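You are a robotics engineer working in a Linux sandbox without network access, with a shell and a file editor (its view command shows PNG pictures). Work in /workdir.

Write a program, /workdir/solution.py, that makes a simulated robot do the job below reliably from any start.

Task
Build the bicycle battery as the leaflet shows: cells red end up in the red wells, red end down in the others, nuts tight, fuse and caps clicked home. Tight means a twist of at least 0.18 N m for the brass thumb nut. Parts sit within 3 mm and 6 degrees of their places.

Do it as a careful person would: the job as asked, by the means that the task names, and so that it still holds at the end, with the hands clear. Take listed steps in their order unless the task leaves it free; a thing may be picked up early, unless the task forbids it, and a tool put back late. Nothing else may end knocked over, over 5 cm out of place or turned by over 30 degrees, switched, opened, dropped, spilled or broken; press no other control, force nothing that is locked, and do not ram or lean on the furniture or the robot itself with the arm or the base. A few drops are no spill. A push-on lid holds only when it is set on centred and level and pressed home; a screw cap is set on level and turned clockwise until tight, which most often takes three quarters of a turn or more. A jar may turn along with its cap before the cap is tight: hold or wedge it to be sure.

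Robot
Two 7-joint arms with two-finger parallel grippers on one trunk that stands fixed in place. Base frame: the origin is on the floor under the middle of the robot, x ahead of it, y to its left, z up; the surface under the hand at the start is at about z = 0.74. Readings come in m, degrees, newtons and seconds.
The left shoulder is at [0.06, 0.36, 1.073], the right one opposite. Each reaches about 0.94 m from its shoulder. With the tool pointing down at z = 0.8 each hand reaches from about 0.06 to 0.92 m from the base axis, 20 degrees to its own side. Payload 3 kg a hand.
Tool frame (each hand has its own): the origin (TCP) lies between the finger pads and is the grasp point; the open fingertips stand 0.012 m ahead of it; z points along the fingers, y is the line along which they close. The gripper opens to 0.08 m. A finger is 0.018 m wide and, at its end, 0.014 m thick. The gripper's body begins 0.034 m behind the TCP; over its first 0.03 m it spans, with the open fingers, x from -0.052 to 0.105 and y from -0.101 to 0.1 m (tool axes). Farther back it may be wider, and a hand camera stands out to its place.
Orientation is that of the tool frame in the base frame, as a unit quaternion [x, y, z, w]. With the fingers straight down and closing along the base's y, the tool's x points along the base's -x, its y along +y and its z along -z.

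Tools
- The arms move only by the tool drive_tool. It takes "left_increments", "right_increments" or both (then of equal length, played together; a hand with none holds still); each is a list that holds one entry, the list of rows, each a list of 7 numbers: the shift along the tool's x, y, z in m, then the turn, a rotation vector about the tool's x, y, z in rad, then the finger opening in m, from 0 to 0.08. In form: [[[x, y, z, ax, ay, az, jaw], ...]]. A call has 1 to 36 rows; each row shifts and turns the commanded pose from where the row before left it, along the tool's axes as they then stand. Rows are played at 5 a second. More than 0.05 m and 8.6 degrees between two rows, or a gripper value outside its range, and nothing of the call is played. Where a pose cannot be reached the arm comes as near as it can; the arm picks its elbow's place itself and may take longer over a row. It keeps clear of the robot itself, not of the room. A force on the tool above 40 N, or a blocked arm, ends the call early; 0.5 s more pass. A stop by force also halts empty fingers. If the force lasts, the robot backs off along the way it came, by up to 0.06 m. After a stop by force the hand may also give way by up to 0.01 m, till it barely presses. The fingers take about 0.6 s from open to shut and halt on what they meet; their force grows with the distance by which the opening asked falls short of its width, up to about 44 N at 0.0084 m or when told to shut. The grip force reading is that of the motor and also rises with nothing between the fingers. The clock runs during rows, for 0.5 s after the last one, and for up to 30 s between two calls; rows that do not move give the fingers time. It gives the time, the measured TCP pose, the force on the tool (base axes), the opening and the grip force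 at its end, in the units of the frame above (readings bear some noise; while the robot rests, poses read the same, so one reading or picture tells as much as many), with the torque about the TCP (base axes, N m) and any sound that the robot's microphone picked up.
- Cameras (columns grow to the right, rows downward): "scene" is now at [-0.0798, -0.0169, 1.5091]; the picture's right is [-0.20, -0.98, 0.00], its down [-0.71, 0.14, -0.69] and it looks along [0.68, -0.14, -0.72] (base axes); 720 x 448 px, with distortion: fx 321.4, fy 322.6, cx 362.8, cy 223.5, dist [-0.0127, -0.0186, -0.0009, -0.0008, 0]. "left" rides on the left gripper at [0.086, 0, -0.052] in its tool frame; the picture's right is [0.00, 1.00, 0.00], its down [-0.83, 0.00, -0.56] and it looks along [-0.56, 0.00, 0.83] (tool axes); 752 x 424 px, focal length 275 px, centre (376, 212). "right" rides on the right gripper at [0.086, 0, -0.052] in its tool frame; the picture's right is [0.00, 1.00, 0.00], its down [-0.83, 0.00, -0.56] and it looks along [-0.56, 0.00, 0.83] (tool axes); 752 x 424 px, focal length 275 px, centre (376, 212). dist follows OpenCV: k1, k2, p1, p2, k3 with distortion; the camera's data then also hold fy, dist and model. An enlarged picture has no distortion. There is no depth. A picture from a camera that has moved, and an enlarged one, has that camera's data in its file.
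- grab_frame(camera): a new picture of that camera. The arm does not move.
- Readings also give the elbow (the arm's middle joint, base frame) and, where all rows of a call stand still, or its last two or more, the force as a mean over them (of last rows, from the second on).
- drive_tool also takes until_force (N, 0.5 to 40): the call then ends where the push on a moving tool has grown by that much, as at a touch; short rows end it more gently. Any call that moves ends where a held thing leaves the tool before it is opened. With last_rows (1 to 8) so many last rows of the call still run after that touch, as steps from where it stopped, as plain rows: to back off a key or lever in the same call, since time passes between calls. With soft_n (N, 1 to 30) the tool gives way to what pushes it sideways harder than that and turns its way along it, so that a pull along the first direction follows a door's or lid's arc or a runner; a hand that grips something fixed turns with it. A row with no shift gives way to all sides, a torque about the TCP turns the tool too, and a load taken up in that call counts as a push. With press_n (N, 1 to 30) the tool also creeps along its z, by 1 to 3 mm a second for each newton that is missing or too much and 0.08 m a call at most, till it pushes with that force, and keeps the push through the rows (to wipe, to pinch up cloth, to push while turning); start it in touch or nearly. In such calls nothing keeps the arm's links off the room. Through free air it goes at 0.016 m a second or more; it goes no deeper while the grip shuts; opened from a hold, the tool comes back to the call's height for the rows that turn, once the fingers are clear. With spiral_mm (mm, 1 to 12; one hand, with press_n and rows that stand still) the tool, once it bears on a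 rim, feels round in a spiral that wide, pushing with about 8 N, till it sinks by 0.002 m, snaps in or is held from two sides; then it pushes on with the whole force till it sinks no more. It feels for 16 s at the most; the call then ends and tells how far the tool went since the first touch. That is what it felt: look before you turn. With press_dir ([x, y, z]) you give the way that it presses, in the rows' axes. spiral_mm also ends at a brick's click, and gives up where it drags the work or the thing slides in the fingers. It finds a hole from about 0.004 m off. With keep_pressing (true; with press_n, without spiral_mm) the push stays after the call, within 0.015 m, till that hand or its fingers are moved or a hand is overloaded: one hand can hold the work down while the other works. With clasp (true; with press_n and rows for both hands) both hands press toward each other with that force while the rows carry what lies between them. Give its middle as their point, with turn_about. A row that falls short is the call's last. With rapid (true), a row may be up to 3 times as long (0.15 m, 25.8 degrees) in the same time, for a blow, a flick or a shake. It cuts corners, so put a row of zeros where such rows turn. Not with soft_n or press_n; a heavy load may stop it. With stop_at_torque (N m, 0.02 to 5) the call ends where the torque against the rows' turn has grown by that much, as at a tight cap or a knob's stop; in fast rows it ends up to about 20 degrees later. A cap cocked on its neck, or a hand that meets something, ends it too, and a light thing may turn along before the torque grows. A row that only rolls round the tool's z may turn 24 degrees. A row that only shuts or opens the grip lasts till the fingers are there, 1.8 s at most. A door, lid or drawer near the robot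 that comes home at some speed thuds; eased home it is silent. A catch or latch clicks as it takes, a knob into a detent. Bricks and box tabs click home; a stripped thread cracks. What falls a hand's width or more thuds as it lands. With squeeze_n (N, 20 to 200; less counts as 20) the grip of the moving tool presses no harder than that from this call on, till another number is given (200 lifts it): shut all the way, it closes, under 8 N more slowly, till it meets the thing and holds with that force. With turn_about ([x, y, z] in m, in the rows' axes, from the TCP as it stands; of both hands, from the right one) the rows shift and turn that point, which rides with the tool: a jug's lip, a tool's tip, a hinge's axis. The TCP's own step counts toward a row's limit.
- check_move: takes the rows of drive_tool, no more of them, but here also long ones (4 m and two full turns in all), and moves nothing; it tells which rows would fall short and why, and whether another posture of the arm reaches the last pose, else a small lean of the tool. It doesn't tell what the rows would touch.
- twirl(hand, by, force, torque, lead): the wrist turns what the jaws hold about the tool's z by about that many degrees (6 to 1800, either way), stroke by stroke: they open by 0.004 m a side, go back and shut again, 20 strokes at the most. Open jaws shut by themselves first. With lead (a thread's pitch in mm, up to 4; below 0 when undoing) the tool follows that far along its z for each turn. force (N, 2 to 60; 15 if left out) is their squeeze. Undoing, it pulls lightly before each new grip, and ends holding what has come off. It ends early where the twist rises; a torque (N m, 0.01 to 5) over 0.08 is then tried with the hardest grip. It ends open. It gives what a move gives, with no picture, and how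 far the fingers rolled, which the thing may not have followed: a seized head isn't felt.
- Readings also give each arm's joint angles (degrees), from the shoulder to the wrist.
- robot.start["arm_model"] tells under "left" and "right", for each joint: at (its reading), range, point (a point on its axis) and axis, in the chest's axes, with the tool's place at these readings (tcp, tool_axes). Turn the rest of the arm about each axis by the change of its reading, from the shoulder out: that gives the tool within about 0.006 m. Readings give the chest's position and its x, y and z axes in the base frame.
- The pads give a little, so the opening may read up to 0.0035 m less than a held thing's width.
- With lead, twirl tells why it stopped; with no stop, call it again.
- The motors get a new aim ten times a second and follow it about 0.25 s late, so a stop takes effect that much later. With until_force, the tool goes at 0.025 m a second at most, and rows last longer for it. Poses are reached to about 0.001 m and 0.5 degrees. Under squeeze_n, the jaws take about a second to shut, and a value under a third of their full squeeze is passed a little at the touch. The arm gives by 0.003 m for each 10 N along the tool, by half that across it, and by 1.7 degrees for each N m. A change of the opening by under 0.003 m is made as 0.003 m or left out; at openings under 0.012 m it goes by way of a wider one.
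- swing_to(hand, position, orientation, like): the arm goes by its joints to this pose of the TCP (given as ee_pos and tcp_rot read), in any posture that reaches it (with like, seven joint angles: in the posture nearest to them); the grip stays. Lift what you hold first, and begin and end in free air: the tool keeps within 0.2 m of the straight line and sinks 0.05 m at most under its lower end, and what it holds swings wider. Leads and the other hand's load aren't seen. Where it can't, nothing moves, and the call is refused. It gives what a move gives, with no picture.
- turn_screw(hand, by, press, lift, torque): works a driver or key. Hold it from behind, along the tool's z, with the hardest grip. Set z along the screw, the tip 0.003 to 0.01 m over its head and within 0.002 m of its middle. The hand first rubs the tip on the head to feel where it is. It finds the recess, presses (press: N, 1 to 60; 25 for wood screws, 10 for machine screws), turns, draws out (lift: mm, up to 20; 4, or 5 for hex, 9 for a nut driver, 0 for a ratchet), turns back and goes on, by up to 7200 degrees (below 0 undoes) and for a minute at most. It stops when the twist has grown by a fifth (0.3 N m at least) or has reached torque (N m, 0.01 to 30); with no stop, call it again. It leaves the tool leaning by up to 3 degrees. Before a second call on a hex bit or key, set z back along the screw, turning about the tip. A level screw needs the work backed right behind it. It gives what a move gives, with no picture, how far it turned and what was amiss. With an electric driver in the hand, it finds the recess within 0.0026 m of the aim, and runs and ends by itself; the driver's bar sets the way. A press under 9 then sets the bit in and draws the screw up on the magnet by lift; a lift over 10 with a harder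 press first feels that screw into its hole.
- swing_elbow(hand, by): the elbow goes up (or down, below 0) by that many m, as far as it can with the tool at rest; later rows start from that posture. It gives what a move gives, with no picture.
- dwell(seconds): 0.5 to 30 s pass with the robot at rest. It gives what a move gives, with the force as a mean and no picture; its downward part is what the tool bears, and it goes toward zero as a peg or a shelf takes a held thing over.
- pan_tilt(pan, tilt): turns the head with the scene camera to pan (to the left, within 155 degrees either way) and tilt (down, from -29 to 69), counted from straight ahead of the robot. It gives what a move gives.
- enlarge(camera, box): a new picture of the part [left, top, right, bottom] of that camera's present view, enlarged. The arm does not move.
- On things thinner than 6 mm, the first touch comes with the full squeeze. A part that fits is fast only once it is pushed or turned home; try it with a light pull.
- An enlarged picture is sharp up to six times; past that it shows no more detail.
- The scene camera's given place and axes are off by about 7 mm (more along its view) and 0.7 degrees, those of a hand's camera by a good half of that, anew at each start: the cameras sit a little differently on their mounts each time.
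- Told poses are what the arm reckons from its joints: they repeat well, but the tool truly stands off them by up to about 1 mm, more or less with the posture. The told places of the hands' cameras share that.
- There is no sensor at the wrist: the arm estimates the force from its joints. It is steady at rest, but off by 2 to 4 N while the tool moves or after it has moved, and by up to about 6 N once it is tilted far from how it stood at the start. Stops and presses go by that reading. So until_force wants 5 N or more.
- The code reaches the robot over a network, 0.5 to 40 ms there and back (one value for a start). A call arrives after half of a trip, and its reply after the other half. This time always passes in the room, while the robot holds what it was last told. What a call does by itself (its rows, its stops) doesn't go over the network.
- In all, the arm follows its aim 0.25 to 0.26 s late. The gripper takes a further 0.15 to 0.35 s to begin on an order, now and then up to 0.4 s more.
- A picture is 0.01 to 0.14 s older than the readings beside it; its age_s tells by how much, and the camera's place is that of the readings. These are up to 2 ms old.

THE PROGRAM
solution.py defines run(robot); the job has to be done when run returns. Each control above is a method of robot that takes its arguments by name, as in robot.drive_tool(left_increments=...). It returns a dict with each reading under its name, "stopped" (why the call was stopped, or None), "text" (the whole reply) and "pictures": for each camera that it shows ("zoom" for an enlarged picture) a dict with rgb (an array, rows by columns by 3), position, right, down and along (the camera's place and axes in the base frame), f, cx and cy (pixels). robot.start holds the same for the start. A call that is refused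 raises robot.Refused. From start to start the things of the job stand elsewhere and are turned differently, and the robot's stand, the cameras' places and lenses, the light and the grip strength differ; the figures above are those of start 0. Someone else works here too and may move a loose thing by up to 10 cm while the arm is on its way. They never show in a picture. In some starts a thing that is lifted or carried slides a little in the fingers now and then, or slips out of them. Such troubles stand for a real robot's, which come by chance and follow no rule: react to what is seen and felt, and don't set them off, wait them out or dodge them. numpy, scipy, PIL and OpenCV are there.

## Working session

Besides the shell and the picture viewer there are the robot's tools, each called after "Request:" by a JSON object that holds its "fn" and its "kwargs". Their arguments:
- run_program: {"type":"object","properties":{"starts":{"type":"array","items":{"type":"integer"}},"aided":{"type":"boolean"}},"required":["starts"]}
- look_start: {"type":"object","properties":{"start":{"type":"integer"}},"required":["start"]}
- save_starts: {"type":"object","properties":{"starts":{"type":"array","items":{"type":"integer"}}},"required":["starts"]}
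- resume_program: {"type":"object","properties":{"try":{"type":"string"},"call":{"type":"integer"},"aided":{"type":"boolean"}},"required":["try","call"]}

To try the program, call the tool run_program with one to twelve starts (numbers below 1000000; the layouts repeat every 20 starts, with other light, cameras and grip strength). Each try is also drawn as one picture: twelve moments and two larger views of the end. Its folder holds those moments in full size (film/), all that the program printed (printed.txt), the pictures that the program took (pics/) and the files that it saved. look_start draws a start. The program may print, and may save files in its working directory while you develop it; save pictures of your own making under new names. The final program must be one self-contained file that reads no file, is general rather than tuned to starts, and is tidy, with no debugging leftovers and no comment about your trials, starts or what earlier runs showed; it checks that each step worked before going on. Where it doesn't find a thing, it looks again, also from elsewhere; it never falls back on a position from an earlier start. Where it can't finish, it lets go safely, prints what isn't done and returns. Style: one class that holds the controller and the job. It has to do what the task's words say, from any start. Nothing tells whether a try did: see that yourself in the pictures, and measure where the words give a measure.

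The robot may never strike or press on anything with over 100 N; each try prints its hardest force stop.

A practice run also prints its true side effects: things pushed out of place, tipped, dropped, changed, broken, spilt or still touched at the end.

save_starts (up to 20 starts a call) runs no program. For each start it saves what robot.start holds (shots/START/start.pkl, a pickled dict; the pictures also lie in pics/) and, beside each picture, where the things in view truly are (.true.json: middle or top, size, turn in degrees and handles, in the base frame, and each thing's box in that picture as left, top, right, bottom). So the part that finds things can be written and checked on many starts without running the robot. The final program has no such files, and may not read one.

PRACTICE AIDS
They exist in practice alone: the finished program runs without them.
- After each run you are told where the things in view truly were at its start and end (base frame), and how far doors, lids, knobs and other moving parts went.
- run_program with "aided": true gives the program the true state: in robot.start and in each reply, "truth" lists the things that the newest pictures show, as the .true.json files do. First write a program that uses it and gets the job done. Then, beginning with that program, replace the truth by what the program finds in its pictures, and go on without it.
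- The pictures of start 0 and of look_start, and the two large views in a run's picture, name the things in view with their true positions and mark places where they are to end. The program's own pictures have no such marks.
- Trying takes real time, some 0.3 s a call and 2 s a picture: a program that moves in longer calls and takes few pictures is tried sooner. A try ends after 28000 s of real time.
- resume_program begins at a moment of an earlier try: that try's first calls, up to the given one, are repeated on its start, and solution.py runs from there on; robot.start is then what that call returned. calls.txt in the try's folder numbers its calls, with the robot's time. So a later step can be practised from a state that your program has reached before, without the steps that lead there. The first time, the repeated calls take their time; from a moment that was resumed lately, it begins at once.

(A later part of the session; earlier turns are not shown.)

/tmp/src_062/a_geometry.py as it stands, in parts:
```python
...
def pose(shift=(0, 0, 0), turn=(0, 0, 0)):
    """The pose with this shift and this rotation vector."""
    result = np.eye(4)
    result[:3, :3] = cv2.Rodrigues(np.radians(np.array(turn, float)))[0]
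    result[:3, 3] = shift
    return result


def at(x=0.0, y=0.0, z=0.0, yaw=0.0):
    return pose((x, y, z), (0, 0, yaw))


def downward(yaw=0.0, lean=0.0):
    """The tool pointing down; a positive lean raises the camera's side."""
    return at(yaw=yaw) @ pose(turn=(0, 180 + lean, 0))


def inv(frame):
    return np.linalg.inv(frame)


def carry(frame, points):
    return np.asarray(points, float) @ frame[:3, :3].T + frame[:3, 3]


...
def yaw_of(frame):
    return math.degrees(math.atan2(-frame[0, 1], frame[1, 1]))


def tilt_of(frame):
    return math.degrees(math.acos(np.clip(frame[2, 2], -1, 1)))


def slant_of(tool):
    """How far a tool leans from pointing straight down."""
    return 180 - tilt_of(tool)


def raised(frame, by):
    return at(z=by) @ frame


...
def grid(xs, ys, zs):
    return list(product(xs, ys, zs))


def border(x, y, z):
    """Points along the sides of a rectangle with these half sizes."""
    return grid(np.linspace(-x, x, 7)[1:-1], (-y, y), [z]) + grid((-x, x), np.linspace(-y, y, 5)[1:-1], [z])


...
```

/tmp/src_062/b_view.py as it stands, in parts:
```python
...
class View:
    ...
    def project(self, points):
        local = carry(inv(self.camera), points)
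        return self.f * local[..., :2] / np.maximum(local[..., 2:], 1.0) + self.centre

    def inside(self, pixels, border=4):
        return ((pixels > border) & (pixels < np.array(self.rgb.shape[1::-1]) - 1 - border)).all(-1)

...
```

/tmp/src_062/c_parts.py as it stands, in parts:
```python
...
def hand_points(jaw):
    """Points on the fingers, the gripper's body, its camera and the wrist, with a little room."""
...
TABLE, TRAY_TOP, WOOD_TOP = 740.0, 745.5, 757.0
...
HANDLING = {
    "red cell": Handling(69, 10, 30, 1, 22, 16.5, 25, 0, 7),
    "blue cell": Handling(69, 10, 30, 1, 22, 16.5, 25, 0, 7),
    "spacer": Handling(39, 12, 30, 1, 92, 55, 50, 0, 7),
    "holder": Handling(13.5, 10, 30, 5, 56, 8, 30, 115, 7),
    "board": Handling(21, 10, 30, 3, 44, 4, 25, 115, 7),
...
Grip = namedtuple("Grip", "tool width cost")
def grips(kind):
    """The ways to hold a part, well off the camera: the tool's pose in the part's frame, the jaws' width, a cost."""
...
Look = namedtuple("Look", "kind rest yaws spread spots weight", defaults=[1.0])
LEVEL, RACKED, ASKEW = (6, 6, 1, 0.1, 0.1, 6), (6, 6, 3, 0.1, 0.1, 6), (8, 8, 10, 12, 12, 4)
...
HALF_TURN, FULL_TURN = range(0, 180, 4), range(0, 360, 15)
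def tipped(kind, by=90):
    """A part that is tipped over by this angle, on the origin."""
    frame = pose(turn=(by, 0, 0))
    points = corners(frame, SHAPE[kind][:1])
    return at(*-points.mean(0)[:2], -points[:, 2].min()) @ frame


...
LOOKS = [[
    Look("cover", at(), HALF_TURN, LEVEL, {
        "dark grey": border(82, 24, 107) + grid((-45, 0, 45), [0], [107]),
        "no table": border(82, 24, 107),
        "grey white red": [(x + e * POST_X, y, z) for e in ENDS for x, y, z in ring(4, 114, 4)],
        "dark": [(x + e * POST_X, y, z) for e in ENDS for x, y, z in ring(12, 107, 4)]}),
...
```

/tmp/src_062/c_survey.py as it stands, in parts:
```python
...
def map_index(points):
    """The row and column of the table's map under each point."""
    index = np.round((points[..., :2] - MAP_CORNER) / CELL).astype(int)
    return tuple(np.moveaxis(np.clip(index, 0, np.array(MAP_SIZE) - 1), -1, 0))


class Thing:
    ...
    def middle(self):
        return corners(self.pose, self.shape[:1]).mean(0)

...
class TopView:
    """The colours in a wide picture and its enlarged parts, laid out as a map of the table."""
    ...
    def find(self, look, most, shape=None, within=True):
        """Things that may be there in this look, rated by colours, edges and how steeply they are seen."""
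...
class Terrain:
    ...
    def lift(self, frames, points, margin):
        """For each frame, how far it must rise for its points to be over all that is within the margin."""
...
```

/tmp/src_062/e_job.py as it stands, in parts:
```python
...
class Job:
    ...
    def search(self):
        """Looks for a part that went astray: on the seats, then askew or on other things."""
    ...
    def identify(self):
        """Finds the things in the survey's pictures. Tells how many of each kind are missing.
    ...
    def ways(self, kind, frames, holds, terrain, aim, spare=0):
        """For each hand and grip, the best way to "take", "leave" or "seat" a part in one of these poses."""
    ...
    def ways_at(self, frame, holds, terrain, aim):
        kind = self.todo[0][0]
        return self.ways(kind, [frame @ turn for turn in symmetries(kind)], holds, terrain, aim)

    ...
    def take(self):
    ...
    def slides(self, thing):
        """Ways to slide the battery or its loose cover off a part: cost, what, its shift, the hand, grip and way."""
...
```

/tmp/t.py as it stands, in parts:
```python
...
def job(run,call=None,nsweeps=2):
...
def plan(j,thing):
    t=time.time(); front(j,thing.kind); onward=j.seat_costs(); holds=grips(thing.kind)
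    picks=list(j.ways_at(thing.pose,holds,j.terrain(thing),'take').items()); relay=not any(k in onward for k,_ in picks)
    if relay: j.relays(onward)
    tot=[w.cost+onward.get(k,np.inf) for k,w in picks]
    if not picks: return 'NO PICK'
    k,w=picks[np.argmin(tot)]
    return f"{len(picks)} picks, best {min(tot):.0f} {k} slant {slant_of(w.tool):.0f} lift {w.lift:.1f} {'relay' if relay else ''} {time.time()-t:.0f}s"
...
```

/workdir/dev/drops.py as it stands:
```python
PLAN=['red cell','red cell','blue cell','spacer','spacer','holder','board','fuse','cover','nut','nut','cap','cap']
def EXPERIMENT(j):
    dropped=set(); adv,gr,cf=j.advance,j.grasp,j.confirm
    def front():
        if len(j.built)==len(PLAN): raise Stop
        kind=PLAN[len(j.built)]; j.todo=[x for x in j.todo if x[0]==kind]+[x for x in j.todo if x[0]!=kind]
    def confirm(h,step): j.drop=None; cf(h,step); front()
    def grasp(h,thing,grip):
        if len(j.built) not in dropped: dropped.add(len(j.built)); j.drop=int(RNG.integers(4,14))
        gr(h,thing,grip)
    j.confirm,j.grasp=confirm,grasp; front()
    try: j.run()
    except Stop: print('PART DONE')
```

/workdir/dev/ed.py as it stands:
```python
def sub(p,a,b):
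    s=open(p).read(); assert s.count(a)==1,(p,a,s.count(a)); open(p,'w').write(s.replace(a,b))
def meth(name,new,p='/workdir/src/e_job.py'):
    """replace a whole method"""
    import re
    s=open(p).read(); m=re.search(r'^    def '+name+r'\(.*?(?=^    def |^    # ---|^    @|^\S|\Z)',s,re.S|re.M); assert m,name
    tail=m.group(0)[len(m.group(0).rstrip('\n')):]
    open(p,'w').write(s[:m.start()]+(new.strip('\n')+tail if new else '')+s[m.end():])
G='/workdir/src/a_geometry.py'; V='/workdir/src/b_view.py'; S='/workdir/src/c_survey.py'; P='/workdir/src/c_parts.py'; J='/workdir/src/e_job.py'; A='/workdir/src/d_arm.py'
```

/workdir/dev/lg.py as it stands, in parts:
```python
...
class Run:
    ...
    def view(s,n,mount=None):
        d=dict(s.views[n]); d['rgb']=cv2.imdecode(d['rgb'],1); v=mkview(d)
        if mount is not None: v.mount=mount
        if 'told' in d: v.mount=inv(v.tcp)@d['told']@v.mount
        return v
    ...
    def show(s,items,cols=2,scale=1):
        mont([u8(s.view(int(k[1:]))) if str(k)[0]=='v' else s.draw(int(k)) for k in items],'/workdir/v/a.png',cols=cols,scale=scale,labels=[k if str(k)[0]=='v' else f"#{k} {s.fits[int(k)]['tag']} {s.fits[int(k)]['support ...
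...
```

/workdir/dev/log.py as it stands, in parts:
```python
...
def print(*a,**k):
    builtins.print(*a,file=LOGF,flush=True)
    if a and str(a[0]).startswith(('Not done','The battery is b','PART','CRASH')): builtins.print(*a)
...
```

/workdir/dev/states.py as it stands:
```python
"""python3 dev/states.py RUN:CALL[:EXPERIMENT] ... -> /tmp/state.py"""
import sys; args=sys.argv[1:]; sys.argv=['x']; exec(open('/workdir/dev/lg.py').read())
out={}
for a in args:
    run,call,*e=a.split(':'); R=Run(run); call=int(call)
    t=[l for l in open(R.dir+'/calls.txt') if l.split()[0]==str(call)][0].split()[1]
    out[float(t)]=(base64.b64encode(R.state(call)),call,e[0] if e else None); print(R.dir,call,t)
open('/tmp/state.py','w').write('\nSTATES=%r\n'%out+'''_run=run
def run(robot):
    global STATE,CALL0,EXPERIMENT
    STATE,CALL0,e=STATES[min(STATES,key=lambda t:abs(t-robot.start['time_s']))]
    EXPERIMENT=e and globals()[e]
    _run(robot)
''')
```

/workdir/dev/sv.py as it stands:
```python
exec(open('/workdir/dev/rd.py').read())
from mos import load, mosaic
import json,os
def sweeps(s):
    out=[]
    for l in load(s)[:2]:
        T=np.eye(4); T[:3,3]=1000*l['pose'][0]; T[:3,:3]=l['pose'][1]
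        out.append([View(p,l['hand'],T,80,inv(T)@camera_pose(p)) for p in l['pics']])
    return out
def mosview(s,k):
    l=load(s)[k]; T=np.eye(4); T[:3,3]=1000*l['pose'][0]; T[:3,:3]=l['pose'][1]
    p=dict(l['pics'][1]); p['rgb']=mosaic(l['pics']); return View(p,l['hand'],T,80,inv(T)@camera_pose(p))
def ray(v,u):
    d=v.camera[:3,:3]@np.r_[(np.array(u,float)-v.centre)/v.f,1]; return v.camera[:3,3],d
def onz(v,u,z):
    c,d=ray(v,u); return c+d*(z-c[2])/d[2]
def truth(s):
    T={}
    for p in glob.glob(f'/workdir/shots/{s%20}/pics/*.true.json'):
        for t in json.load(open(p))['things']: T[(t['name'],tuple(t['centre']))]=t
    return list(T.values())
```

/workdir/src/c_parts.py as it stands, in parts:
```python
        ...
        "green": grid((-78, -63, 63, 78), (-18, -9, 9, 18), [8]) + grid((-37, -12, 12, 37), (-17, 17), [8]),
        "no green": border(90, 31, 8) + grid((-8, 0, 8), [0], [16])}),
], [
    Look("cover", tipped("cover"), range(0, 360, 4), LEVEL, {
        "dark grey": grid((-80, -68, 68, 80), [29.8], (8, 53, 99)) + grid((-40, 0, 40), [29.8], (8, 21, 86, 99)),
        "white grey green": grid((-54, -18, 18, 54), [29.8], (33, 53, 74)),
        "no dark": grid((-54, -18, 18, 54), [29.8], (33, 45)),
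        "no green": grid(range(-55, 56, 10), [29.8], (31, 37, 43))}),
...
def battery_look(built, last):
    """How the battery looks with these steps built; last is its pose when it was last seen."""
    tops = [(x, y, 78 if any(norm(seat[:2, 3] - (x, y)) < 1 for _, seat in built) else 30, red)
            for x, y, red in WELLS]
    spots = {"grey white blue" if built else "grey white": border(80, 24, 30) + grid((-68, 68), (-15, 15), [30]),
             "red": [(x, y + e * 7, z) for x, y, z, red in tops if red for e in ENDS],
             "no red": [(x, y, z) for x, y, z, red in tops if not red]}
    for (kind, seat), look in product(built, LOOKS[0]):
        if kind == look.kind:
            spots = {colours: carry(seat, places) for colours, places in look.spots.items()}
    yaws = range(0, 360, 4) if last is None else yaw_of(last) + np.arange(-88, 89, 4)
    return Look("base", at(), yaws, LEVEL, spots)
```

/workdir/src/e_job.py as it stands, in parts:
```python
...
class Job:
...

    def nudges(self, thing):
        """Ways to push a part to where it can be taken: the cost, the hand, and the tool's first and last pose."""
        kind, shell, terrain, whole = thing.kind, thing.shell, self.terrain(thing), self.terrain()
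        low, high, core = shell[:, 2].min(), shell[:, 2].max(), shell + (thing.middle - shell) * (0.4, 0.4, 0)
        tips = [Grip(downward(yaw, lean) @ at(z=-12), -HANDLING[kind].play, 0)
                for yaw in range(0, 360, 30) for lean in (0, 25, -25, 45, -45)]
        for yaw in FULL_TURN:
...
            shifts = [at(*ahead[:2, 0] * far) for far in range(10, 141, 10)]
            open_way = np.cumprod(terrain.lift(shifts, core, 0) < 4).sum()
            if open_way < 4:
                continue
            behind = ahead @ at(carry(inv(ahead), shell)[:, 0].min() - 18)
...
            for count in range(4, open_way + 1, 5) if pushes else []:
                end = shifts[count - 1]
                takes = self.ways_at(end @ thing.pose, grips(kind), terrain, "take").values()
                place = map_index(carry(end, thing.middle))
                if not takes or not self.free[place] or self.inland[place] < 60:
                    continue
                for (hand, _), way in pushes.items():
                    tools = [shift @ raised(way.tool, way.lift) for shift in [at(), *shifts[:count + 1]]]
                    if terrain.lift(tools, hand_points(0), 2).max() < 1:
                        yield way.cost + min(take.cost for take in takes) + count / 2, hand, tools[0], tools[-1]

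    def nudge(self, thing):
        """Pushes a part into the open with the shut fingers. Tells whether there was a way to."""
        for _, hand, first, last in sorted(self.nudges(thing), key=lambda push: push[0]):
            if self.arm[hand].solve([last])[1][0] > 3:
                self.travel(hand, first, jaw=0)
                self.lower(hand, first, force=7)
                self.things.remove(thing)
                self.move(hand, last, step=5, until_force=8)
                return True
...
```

```bash
cd /workdir; for r in 061_start176 062_start164; do echo == $r; grep -E "^\[|^[a-z ]+: " runs/$r/log.txt | grep -v -E "swing|EDGE" | cut -c1-125 | head -12; done; ./mk; cp -r src /tmp/src_062
```

```text
== 061_start176
[626s c395] NUDGE cover [ 709.46 -212.23  769.56]
[639s c398]    nudged True
cover: it had to be pushed into the open
[654s c417] identify 9s missing {} base (array([667.45,   8.19]), -97.9)
cover: it had to be stood up
[709s c446] identify 7s missing {} base (array([668.53,   8.35]), -98.0)
[725s c451] GRASP cover right at [ 614.35 -168.4   793.32] tilt 0 slant 0 grip [  0.   0. 101.] q [-12.  31.  31. 119. -26.  
[729s c454] INSERT cover [0. 0.] cost 0.9 lift 0.0 slant 0 held [ 0.26 -0.02  0.25]
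[750s c466] DONE cover 16 base [666.74   7.83] -98.1
[761s c471] GRASP nut right at [454.32  87.88 747.13] tilt 0 slant 0 grip [ 0.   0.  13.5] q [ 45.  39.   3. 114.  -5.  27.  
[765s c474] INSERT nut [-74.   0.] cost 1.1 lift 0.0 slant 0 held [-0.9   0.07  0.12]
[907s c563] DONE nut 17 base [663.31   4.77] -97.2
== 062_start164
[628s c390] GRASP fuse right at [388.27 -57.62 743.82] tilt 90 slant 0 grip [ 0.   0.  12.8] q [ 16.  28.  20. 142. -39.  14.
[634s c394] SET DOWN fuse
[666s c406] GRASP fuse right at [504.49  -3.6  742.57] tilt 90 slant 45 grip [ 0.    0.   17.89] q [37. 61.  4. 70. -6. 94. -
[670s c409] INSERT fuse [0. 0.] cost 6.8 lift 3.5 slant 45 held [-10.58   0.32   7.99]
[745s c457] DONE fuse 15 base [638.15 -81.49] -134.8
[753s c463] GRASP cover right at [ 823.32 -312.81  793.58] tilt 0 slant 0 grip [  0.   0. 101.] q [ 8. 56. -6. 67.  6. 58. -2
[757s c466] INSERT cover [0. 0.] cost 0.4 lift 0.0 slant 0 held [-0.87  0.37 -0.74]
[778s c478] DONE cover 16 base [637.6  -81.19] -134.7
[789s c483] GRASP nut right at [470.14  90.2  747.67] tilt 0 slant 0 grip [ 0.   0.  13.5] q [ 41.  40.   6. 112.  -9.  29.  
[793s c486] INSERT nut [74.  0.] cost 1.1 lift 0.0 slant 0 held [0.31 0.34 0.49]
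[930s c568] DONE nut 17 base [636.14 -86.75] -131.8
[942s c573] GRASP nut right at [477.93 181.14 747.87] tilt 0 slant 0 grip [ 0.   0.  13.5] q [ 45.  50.   8.  92. -10.  39.  
```

```bash
cd /workdir && cat > /tmp/q.py <<'E'
import re,glob,collections
C=collections.defaultdict(list); n=0
for f in sorted(glob.glob('/workdir/runs/*/log.txt')):
    run=f.split('/')[-2]; T=open(f).read()
    if 'calibrated' not in T or 'DROPPED' in T or int(run[:3])<20: continue
    n+=1; L=T.split('\n')
    for i,l in enumerate(L):
        m=re.match(r'^([a-z ]+): it slipped',l)
        if m:
            k=m[1]; rest=L[i+1:]
            g=next((x for x in rest if re.search(r'GRASP|DONE',x)),''); done=any('DONE '+k in x for x in rest)
            t=re.search(r'tilt (\d+)',g)
            C[k.split()[-1]].append(f"{run[:3]}/{run[9:]}:{t[1] if t else 'seat' if g else '-'}{'' if done else '✗'}")
print(n)
for k,v in C.items(): print(k,len(v),' '.join(v))
E
python3 /tmp/q.py
```

```text
80
cell 21 026/106:0 026/107:0 026/108:0 026/108:22 028/111:0 042/125:0 042/126:0 042/130:seat 052/149:0 052/150:0 052/154:0 053/157:0 053/160:0 053/160:0 053/161:0 053/166:-✗ 053/183:0 060/169:0 060/169:0 060/173:0 060/180:0
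board 4 026/108:7 028/113:21 042/125:0✗ 046/146:0
nut 11 028/111:0 028/119:0 042/128:0 042/134:0 042/134:0 042/134:0 046/146:0 053/157:0 053/159:-✗ 053/183:0 060/169:0
cover 6 028/113:-✗ 042/128:0 046/141:0 052/149:0 060/169:0 060/176:-✗
holder 6 028/119:0 042/126:0 046/146:0 052/154:-✗ 053/160:-✗ 053/164:13
spacer 2 042/128:0 046/135:0
cap 1 053/161:-✗
fuse 1 053/162:-✗
```

```bash
cd /workdir && cat > /tmp/q.py <<'E'
import sys; sys.argv=['x']; exec(open('/workdir/dev/lg.py').read())
R=Run('056_start160')
ns=sorted({f['views'][-1] for f in R.fits if f['tag']=='inspect'}); print(ns,len(R.views))
sv=[n for n,v in enumerate(R.views) if v['tag'] in('run','skip')][:14]
p=np.array([721,-244,766.]); out=[]
for n in sv:
    v=R.view(n); u=v.project(p)
    if n not in(sv[0],sv[7]) and v.inside(u,60): out.append(n)
print(out)
R.show([f'v{n}' for n in ns[:2]+out[:1]+out[-1:]])
E
python3 /tmp/q.py
```

```text
[0, 1, 2, 3, 4, 5, 20, 21, 80, 139] 140
[8]
```

View /workdir/v/a.png

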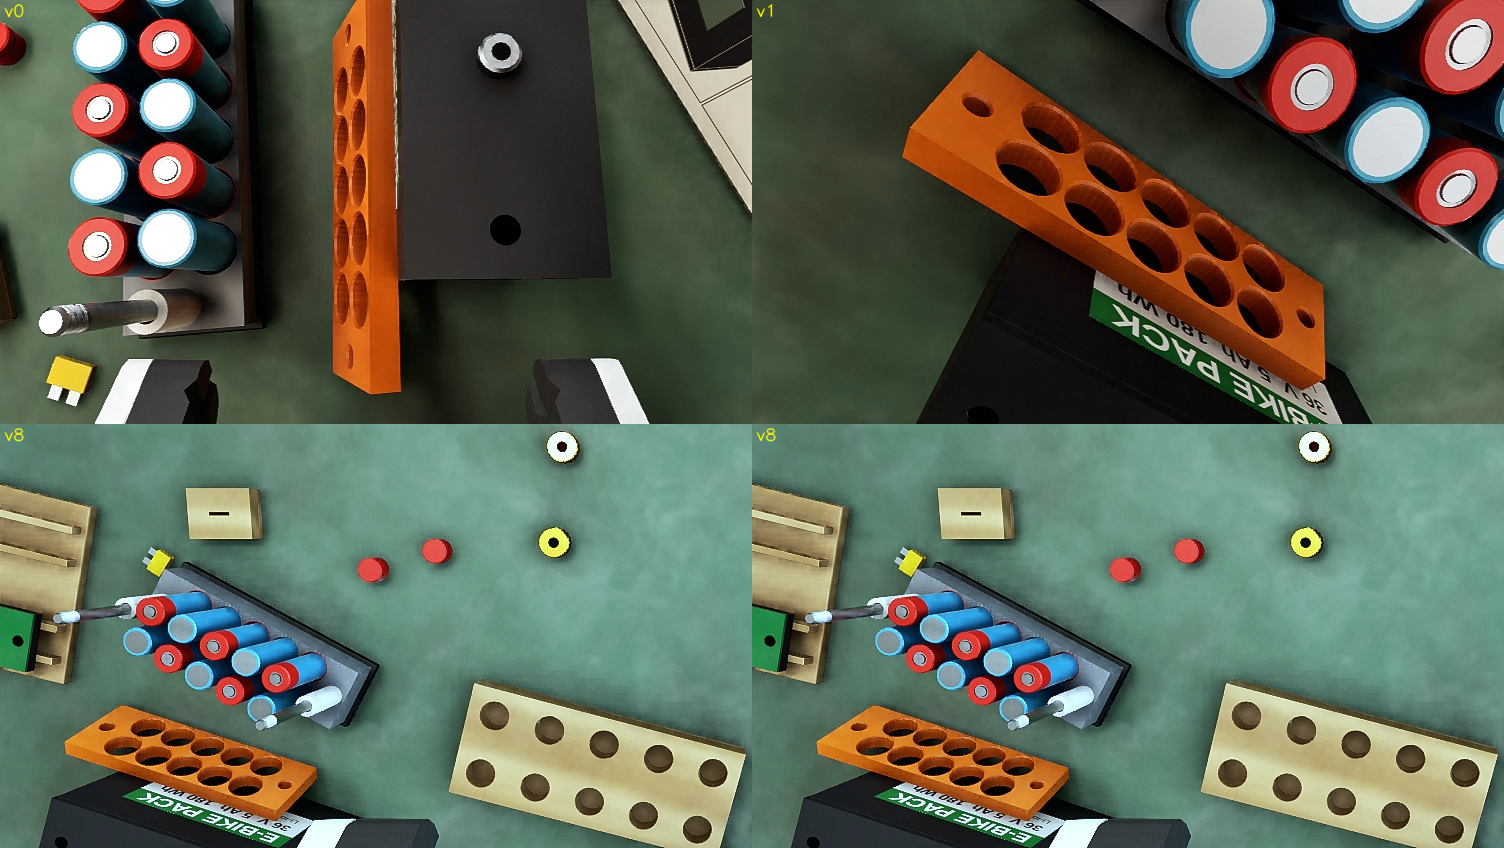

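```bash
cd /workdir && cat > /tmp/e.py <<'E'
exec(open('/workdir/dev/ed.py').read())
sub(P,'''        "no green": border(90, 31, 8) + grid((-8, 0, 8), [0], [16])}),
''','''        "no green": border(90, 31, 8) + grid((-8, 0, 8), [0], [16])}),
    *[Look(kind, tipped(kind), range(0, 360, 4), LEVEL, {
        colour: grid(range(-80, 81, 20), [23], [5]) + grid((-79, -66, 66, 79), (-18, 0), [5]),
        "no " + colour: grid((-95, 95), (-18, 23), [5]) + grid((-50, 0, 50), [23], (-45, 55))}, 0.9)
      for kind, colour in (("holder", "orange"), ("board", "green"))],
''')
sub(P,'''    for (kind, seat), look in product(built, LOOKS[0]):''','''    for (kind, seat), look in product(built, LOOKS[0][:3]):''')
meth('nudges','''
    def nudges(self, thing):
        """Ways to push a part to where it can be taken: the cost, the hand, and the tool's first and last pose.

        A plate that stands on its edge falls over when it is pushed from the side; the board must fall face up.
        """
        kind, shell, terrain, whole = thing.kind, thing.shell, self.terrain(thing), self.terrain()
        low, high, core = shell[:, 2].min(), shell[:, 2].max(), shell + (thing.middle - shell) * (0.4, 0.4, 0)
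        on_edge = kind in ("holder", "board") and tilt_of(thing.pose) > 60
        lying = at(*thing.middle[:2], TABLE, yaw_of(thing.pose @ at(yaw=90)) - 180) if on_edge else thing.pose
        tips = [Grip(downward(yaw, lean) @ at(z=-12), -HANDLING[kind].play, 0)
                for yaw in range(0, 360, 30) for lean in (0, 25, -25, 45, -45)]
        for yaw in FULL_TURN:
            ahead = at(*thing.middle[:2], max(low + min((high - low) / 3, 7), high - 30), yaw)
            facing = ahead[:3, 0] @ thing.pose[:3, 2] if on_edge else 0
            shifts = [at(*ahead[:2, 0] * far) for far in range(10, 141, 10)]
            open_way = np.cumprod(terrain.lift(shifts, core, 0) < 4).sum()
            if open_way < 4 or kind == "board" and facing > 0.1:
                continue
            behind = ahead @ at(carry(inv(ahead), shell)[:, 0].min() - 18)
            pushes = self.ways(kind, [behind], tips, whole, "take")
            for count in range(4, open_way + 1, 5) if pushes else []:
                end = shifts[count - 1]
                takes = self.ways_at(end @ lying, grips(kind), terrain, "take").values()
                place = map_index(carry(end, thing.middle))
                if not takes or not self.free[place] or self.inland[place] < 60:
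                    continue
                cost = min(take.cost for take in takes) + count / 2 - 20 * abs(facing)
                for (hand, _), way in pushes.items():
                    tools = [shift @ raised(way.tool, way.lift) for shift in [at(), *shifts[:count + 1]]]
                    if terrain.lift(tools, hand_points(0), 2).max() < 1:
                        yield way.cost + cost, hand, tools[0], tools[-1]
''')
sub(J,"yaw_of(thing.pose @ at(yaw=90)) - 180)","yaw_of(thing.pose @ at(yaw=-90)))")
E
python3 /tmp/e.py && ./mk && cp dev/oj.py /tmp/t.py && cat >> /tmp/t.py <<'E'
j=job('053_start160',397); t=time.time(); print(j.identify(),time.time()-t); show(j)
h=[t for t in j.things if t.kind=='holder'][0]; print(h.pose.round(2), at(yaw=yaw_of(h.pose@at(yaw=-90))).round(2)[:2,:2]); print(plan(j,h))
for cost,hd,a,b in sorted(j.nudges(h),key=lambda p:p[0])[:5]: print(round(cost,1),hd,a[:3,3].round(),(b-a)[:2,3].round(),round(slant_of(a)),round(yaw_of(a)))
for cost,one,shift,hd,g,w in sorted(j.slides(h),key=lambda p:p[0])[:3]: print(round(cost),one.kind,shift[:2,3].round(),hd)
tops=[TopView(v) for v in j.sweeps]
for look in LOOKS[0][1:]:
    for top in tops: print(look.kind,round(tilt_of(look.rest)),[(round(t.quality,2),t.middle.round().tolist()) for t in top.find(look,1)])
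E
python3 /tmp/t.py
```

```text
Counter({'leaflet': 0, 'base': 0, 'holder': 0, 'board': 0, 'fuse': 0, 'cover': 0, 'nut': 0, 'cap': 0}) 12.635045289993286
lea51(959,-149,875,t57) boa94(592,-453,761,t1) cov70(766,-217,793,t0) hol63(715,-248,766,t90) fus99(549,-280,743,t90) cap97(538,-50,747,t0) cap96(554,-103,747,t0) nut93(457,53,746,t0) nut92(531,46,746,t0)
[[   0.32    0.      0.95  709.71]
 [   0.95    0.     -0.32 -246.01]
 [  -0.      1.      0.    766.32]
 [   0.      0.      0.      1.  ]] [[ 0.95  0.32]
 [-0.32  0.95]]
NO PICK
-24 cover [ 49. -49.] right
-21 cover [ 50. -87.] right
-21 cover [ 48. -13.] right
holder 0 [(0.41, [715.0, -256.0, 754.0]), (0.39, [731.0, -202.0, 763.0]), (0.14, [531.0, -261.0, 761.0]), (0.33, [661.0, -303.0, 756.0])]
holder 0 [(0.51, [719.0, -250.0, 745.0]), (0.34, [557.0, -426.0, 768.0]), (0.18, [485.0, -430.0, 763.0]), (0.17, [745.0, 76.0, 755.0])]
board 0 [(0.79, [595.0, -457.0, 757.0]), (0.34, [586.0, -503.0, 756.0]), (0.29, [607.0, -414.0, 757.0]), (0.26, [622.0, -365.0, 754.0])]
board 0 [(0.94, [592.0, -453.0, 761.0]), (0.37, [604.0, -405.0, 761.0]), (0.28, [575.0, -526.0, 757.0]), (0.26, [615.0, -364.0, 759.0])]
holder 90 [(0.38, [716.0, -251.0, 766.0]), (0.34, [734.0, -205.0, 766.0]), (0.19, [701.0, -304.0, 766.0]), (0.2, [708.0, -150.0, 766.0])]
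holder 90 [(0.63, [715.0, -248.0, 766.0]), (0.32, [685.0, -285.0, 766.0]), (0.23, [710.0, -187.0, 766.0]), (0.18, [689.0, -337.0, 766.0])]
board 90 [(0.38, [591.0, -444.0, 764.0]), (0.12, [590.0, -394.0, 764.0]), (0.23, [619.0, -335.0, 764.0]), (0.22, [584.0, -495.0, 764.0])]
board 90 [(0.36, [573.0, -456.0, 764.0]), (0.22, [603.0, -406.0, 764.0]), (0.14, [587.0, -502.0, 764.0]), (0.12, [549.0, -531.0, 764.0])]
```

```bash
cd /workdir && cat > /tmp/e.py <<'E'
exec(open('/workdir/dev/ed.py').read())
sub(J,"yaw_of(thing.pose @ at(yaw=-90)))","yaw_of(thing.pose @ at(yaw=90)) + 90)")
E
python3 /tmp/e.py && python3 dev/states.py 053_start160:397:again && echo 'def again(j): j.survey(); j.run()' >> /tmp/state.py && ./mk dev/log.py /tmp/state.py; awk 'length>120' src/*.py
```

```text
/workdir/runs/053_start160 397 643.7
```

Request:
{"fn": "resume_program", "kwargs": {"try": "053_start160", "call": 397}}

```text
start 160: the program ran to its end; ended at 1625 s after 573 calls; force stops 0; side effects: none; picture: runs/063_start160/film.png
truly, at the start (base frame, m): battery base middle [0.638, -0.197, 0.801], turned -105.0 degrees; lithium cell middle [0.685, 0.04, 0.78], turned -105.0 degrees; lithium cell middle [0.721, 0.173, 0.78], turned -105.0 degrees; lithium cell middle [0.746, 0.071, 0.78], turned -105.0 degrees; lithium cell middle [0.709, 0.129, 0.78], turned -105.0 degrees; lithium cell middle [0.734, 0.027, 0.78], turned -105.0 degrees; lithium cell middle [0.769, 0.16, 0.78], turned -105.0 degrees; lithium cell middle [0.697, 0.084, 0.78], turned -105.0 degrees; lithium cell middle [0.722, -0.017, 0.78], turned -105.0 degrees; lithium cell middle [0.757, 0.116, 0.78], turned -105.0 degrees; lithium cell middle [0.673, -0.004, 0.78], turned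 -105.0 degrees; cell holder middle [0.473, -0.425, 0.759], turned -13.0 degrees; contact board middle [0.593, -0.453, 0.765], turned -104.0 degrees; battery cover middle [0.766, -0.216, 0.797], turned 70.0 degrees; spacer tube middle [0.599, 0.143, 0.758], turned -121.0 degrees; spacer tube middle [0.449, -0.153, 0.758], turned -1.0 degrees
truly, at the end (base frame, m): battery base middle [0.617, -0.196, 0.801], turned -117.0 degrees; lithium cell middle [0.607, -0.19, 0.783], turned -129.0 degrees; lithium cell middle [0.595, -0.213, 0.783], turned -102.0 degrees; lithium cell middle [0.629, -0.146, 0.783], turned 4.0 degrees; lithium cell middle [0.618, -0.168, 0.783], turned -103.0 degrees; lithium cell middle [0.583, -0.235, 0.783], turned 152.0 degrees; cell holder middle [0.617, -0.196, 0.812], turned 63.0 degrees; contact board middle [0.618, -0.196, 0.826], turned -117.0 degrees; battery cover middle [0.617, -0.197, 0.805], turned 63.0 degrees; spacer tube middle [0.651, -0.131, 0.788], turned -103.0 degrees; blade fuse middle [0.618, -0.196, 0.837], turned 63.0 degrees; brass thumb nut middle [0.583, -0.262, 0.861], turned -36.0 degrees; brass thumb nut middle [0.651, -0.13, 0.861], turned -14.0 degrees; socket cap middle [0.627, -0.178, 0.862], turned 66.0 degrees; socket cap middle [0.608, -0.215, 0.862], turned 71.0 degrees
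The battery is built.
```

```bash
cd /workdir; grep -E "^\[|^[a-z ]+: " runs/063_start160/log.txt | grep -v -E "swing|EDGE" | cut -c1-135 | head -28; ./mk; rm -rf /tmp/src_063; cp -r src /tmp/src_063
```

```text
[656s c417] identify 13s missing {} base (array([ 636.7 , -197.06]), -105.2)
[672s c419] NUDGE holder [ 709.17 -245.85  766.71]
[672s c419]    nudged False
[672s c419] ROOM holder [ 709.17 -245.85  766.71]
[687s c424]    slid True [0. 0.]
holder: there was no room around it
[702s c443] identify 15s missing {} base (array([ 637.96, -197.83]), -105.1)
[735s c448] GRASP holder right at [ 707.22 -244.76  746.65] tilt 0 slant 48 grip [70.    0.   19.45] q [-24.  46.  23. 109.  63.  34.  
[739s c451] SET DOWN holder
[784s c463] GRASP holder right at [551.92 204.49 746.39] tilt 0 slant 0 grip [ 0.   0.  13.5] q [ 59.  63. -14.  69.  17.  50.  41.]
holder: it slipped out of the fingers
[808s c487] identify 15s missing {} base (array([ 637.63, -197.7 ]), -105.0)
[838s c495] GRASP holder right at [553.4  215.07 746.26] tilt 0 slant 0 grip [ 0.   0.  13.5] q [ 37.  65.  19.  65. -22.  52.  58.]
[843s c498] INSERT holder [0. 0.] cost 4.0 lift 0.0 slant 0 held [-0.24 -0.02  0.25]
[860s c510] DONE holder 13 base [ 638.61 -198.16] -105.2
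[870s c515] GRASP board right at [ 592.95 -453.92  761.04] tilt 0 slant 0 grip [ 0.  0. 21.] q [-35.  32.  22. 126. -27.  26. -67.]
[874s c518] INSERT board [0. 0.] cost 1.0 lift 0.0 slant 0 held [-0.13  0.03  0.21]
[890s c530] DONE board 14 base [ 638.05 -197.76] -105.0
[906s c550] identify 8s missing {} base (array([ 637.83, -197.05]), -105.1)
[932s c557] GRASP fuse right at [ 550.78 -279.59  742.01] tilt 90 slant 20 grip [ 0.  0. 10.] q [ -24.   40.   40.  134.   70.  -16. -1
[936s c560] SET DOWN fuse
[973s c571] GRASP fuse left at [481.36 248.5  742.77] tilt 90 slant 45 grip [ 0.    0.   17.89] q [  7.  35.  -4. 124.  40.  62.  17.]
[979s c575] INSERT fuse [0. 0.] cost 5.4 lift 3.5 slant 45 held [-10.06   0.39   7.47]
[1014s c598] DONE fuse 15 base [ 638.64 -197.21] -105.0
[1034s c607] GRASP cover right at [ 815.46 -267.65  793.68] tilt 0 slant 0 grip [  0.   0. 101.] q [ -3.  56.  15.  67. -15.  59. -58.]
cover: it slipped out of the fingers
[1055s c630] identify 9s missing {} base (array([ 638.02, -197.21]), -105.6)
[1071s c635] NUDGE cover [ 756.95 -248.36  769.35]
```

```bash
cd /workdir && ./mk dev/log.py dev/drop.py dev/drops.py; head -c 300 dev/drop.py; echo; wc -l dev/drop.py dev/drops.py; tail -3 solution.py
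```

```text
RNG=np.random.default_rng(int(time.time()))
_play=Dev.play
def dplay(s,h,poses,**k):
    n=getattr(s,'drop',None)
    if n is not None and s.holds(h) and not k and s.jaw[h]==0:
        if len(poses)<=n+1: s.drop-=len(poses)-1
        else:
            s.drop=None; poses=poses[:n+3]
            move
  19 dev/drop.py
  13 dev/drops.py
  32 total
    j.confirm,j.grasp=confirm,grasp; front()
    try: j.run()
    except Stop: print('PART DONE')
```

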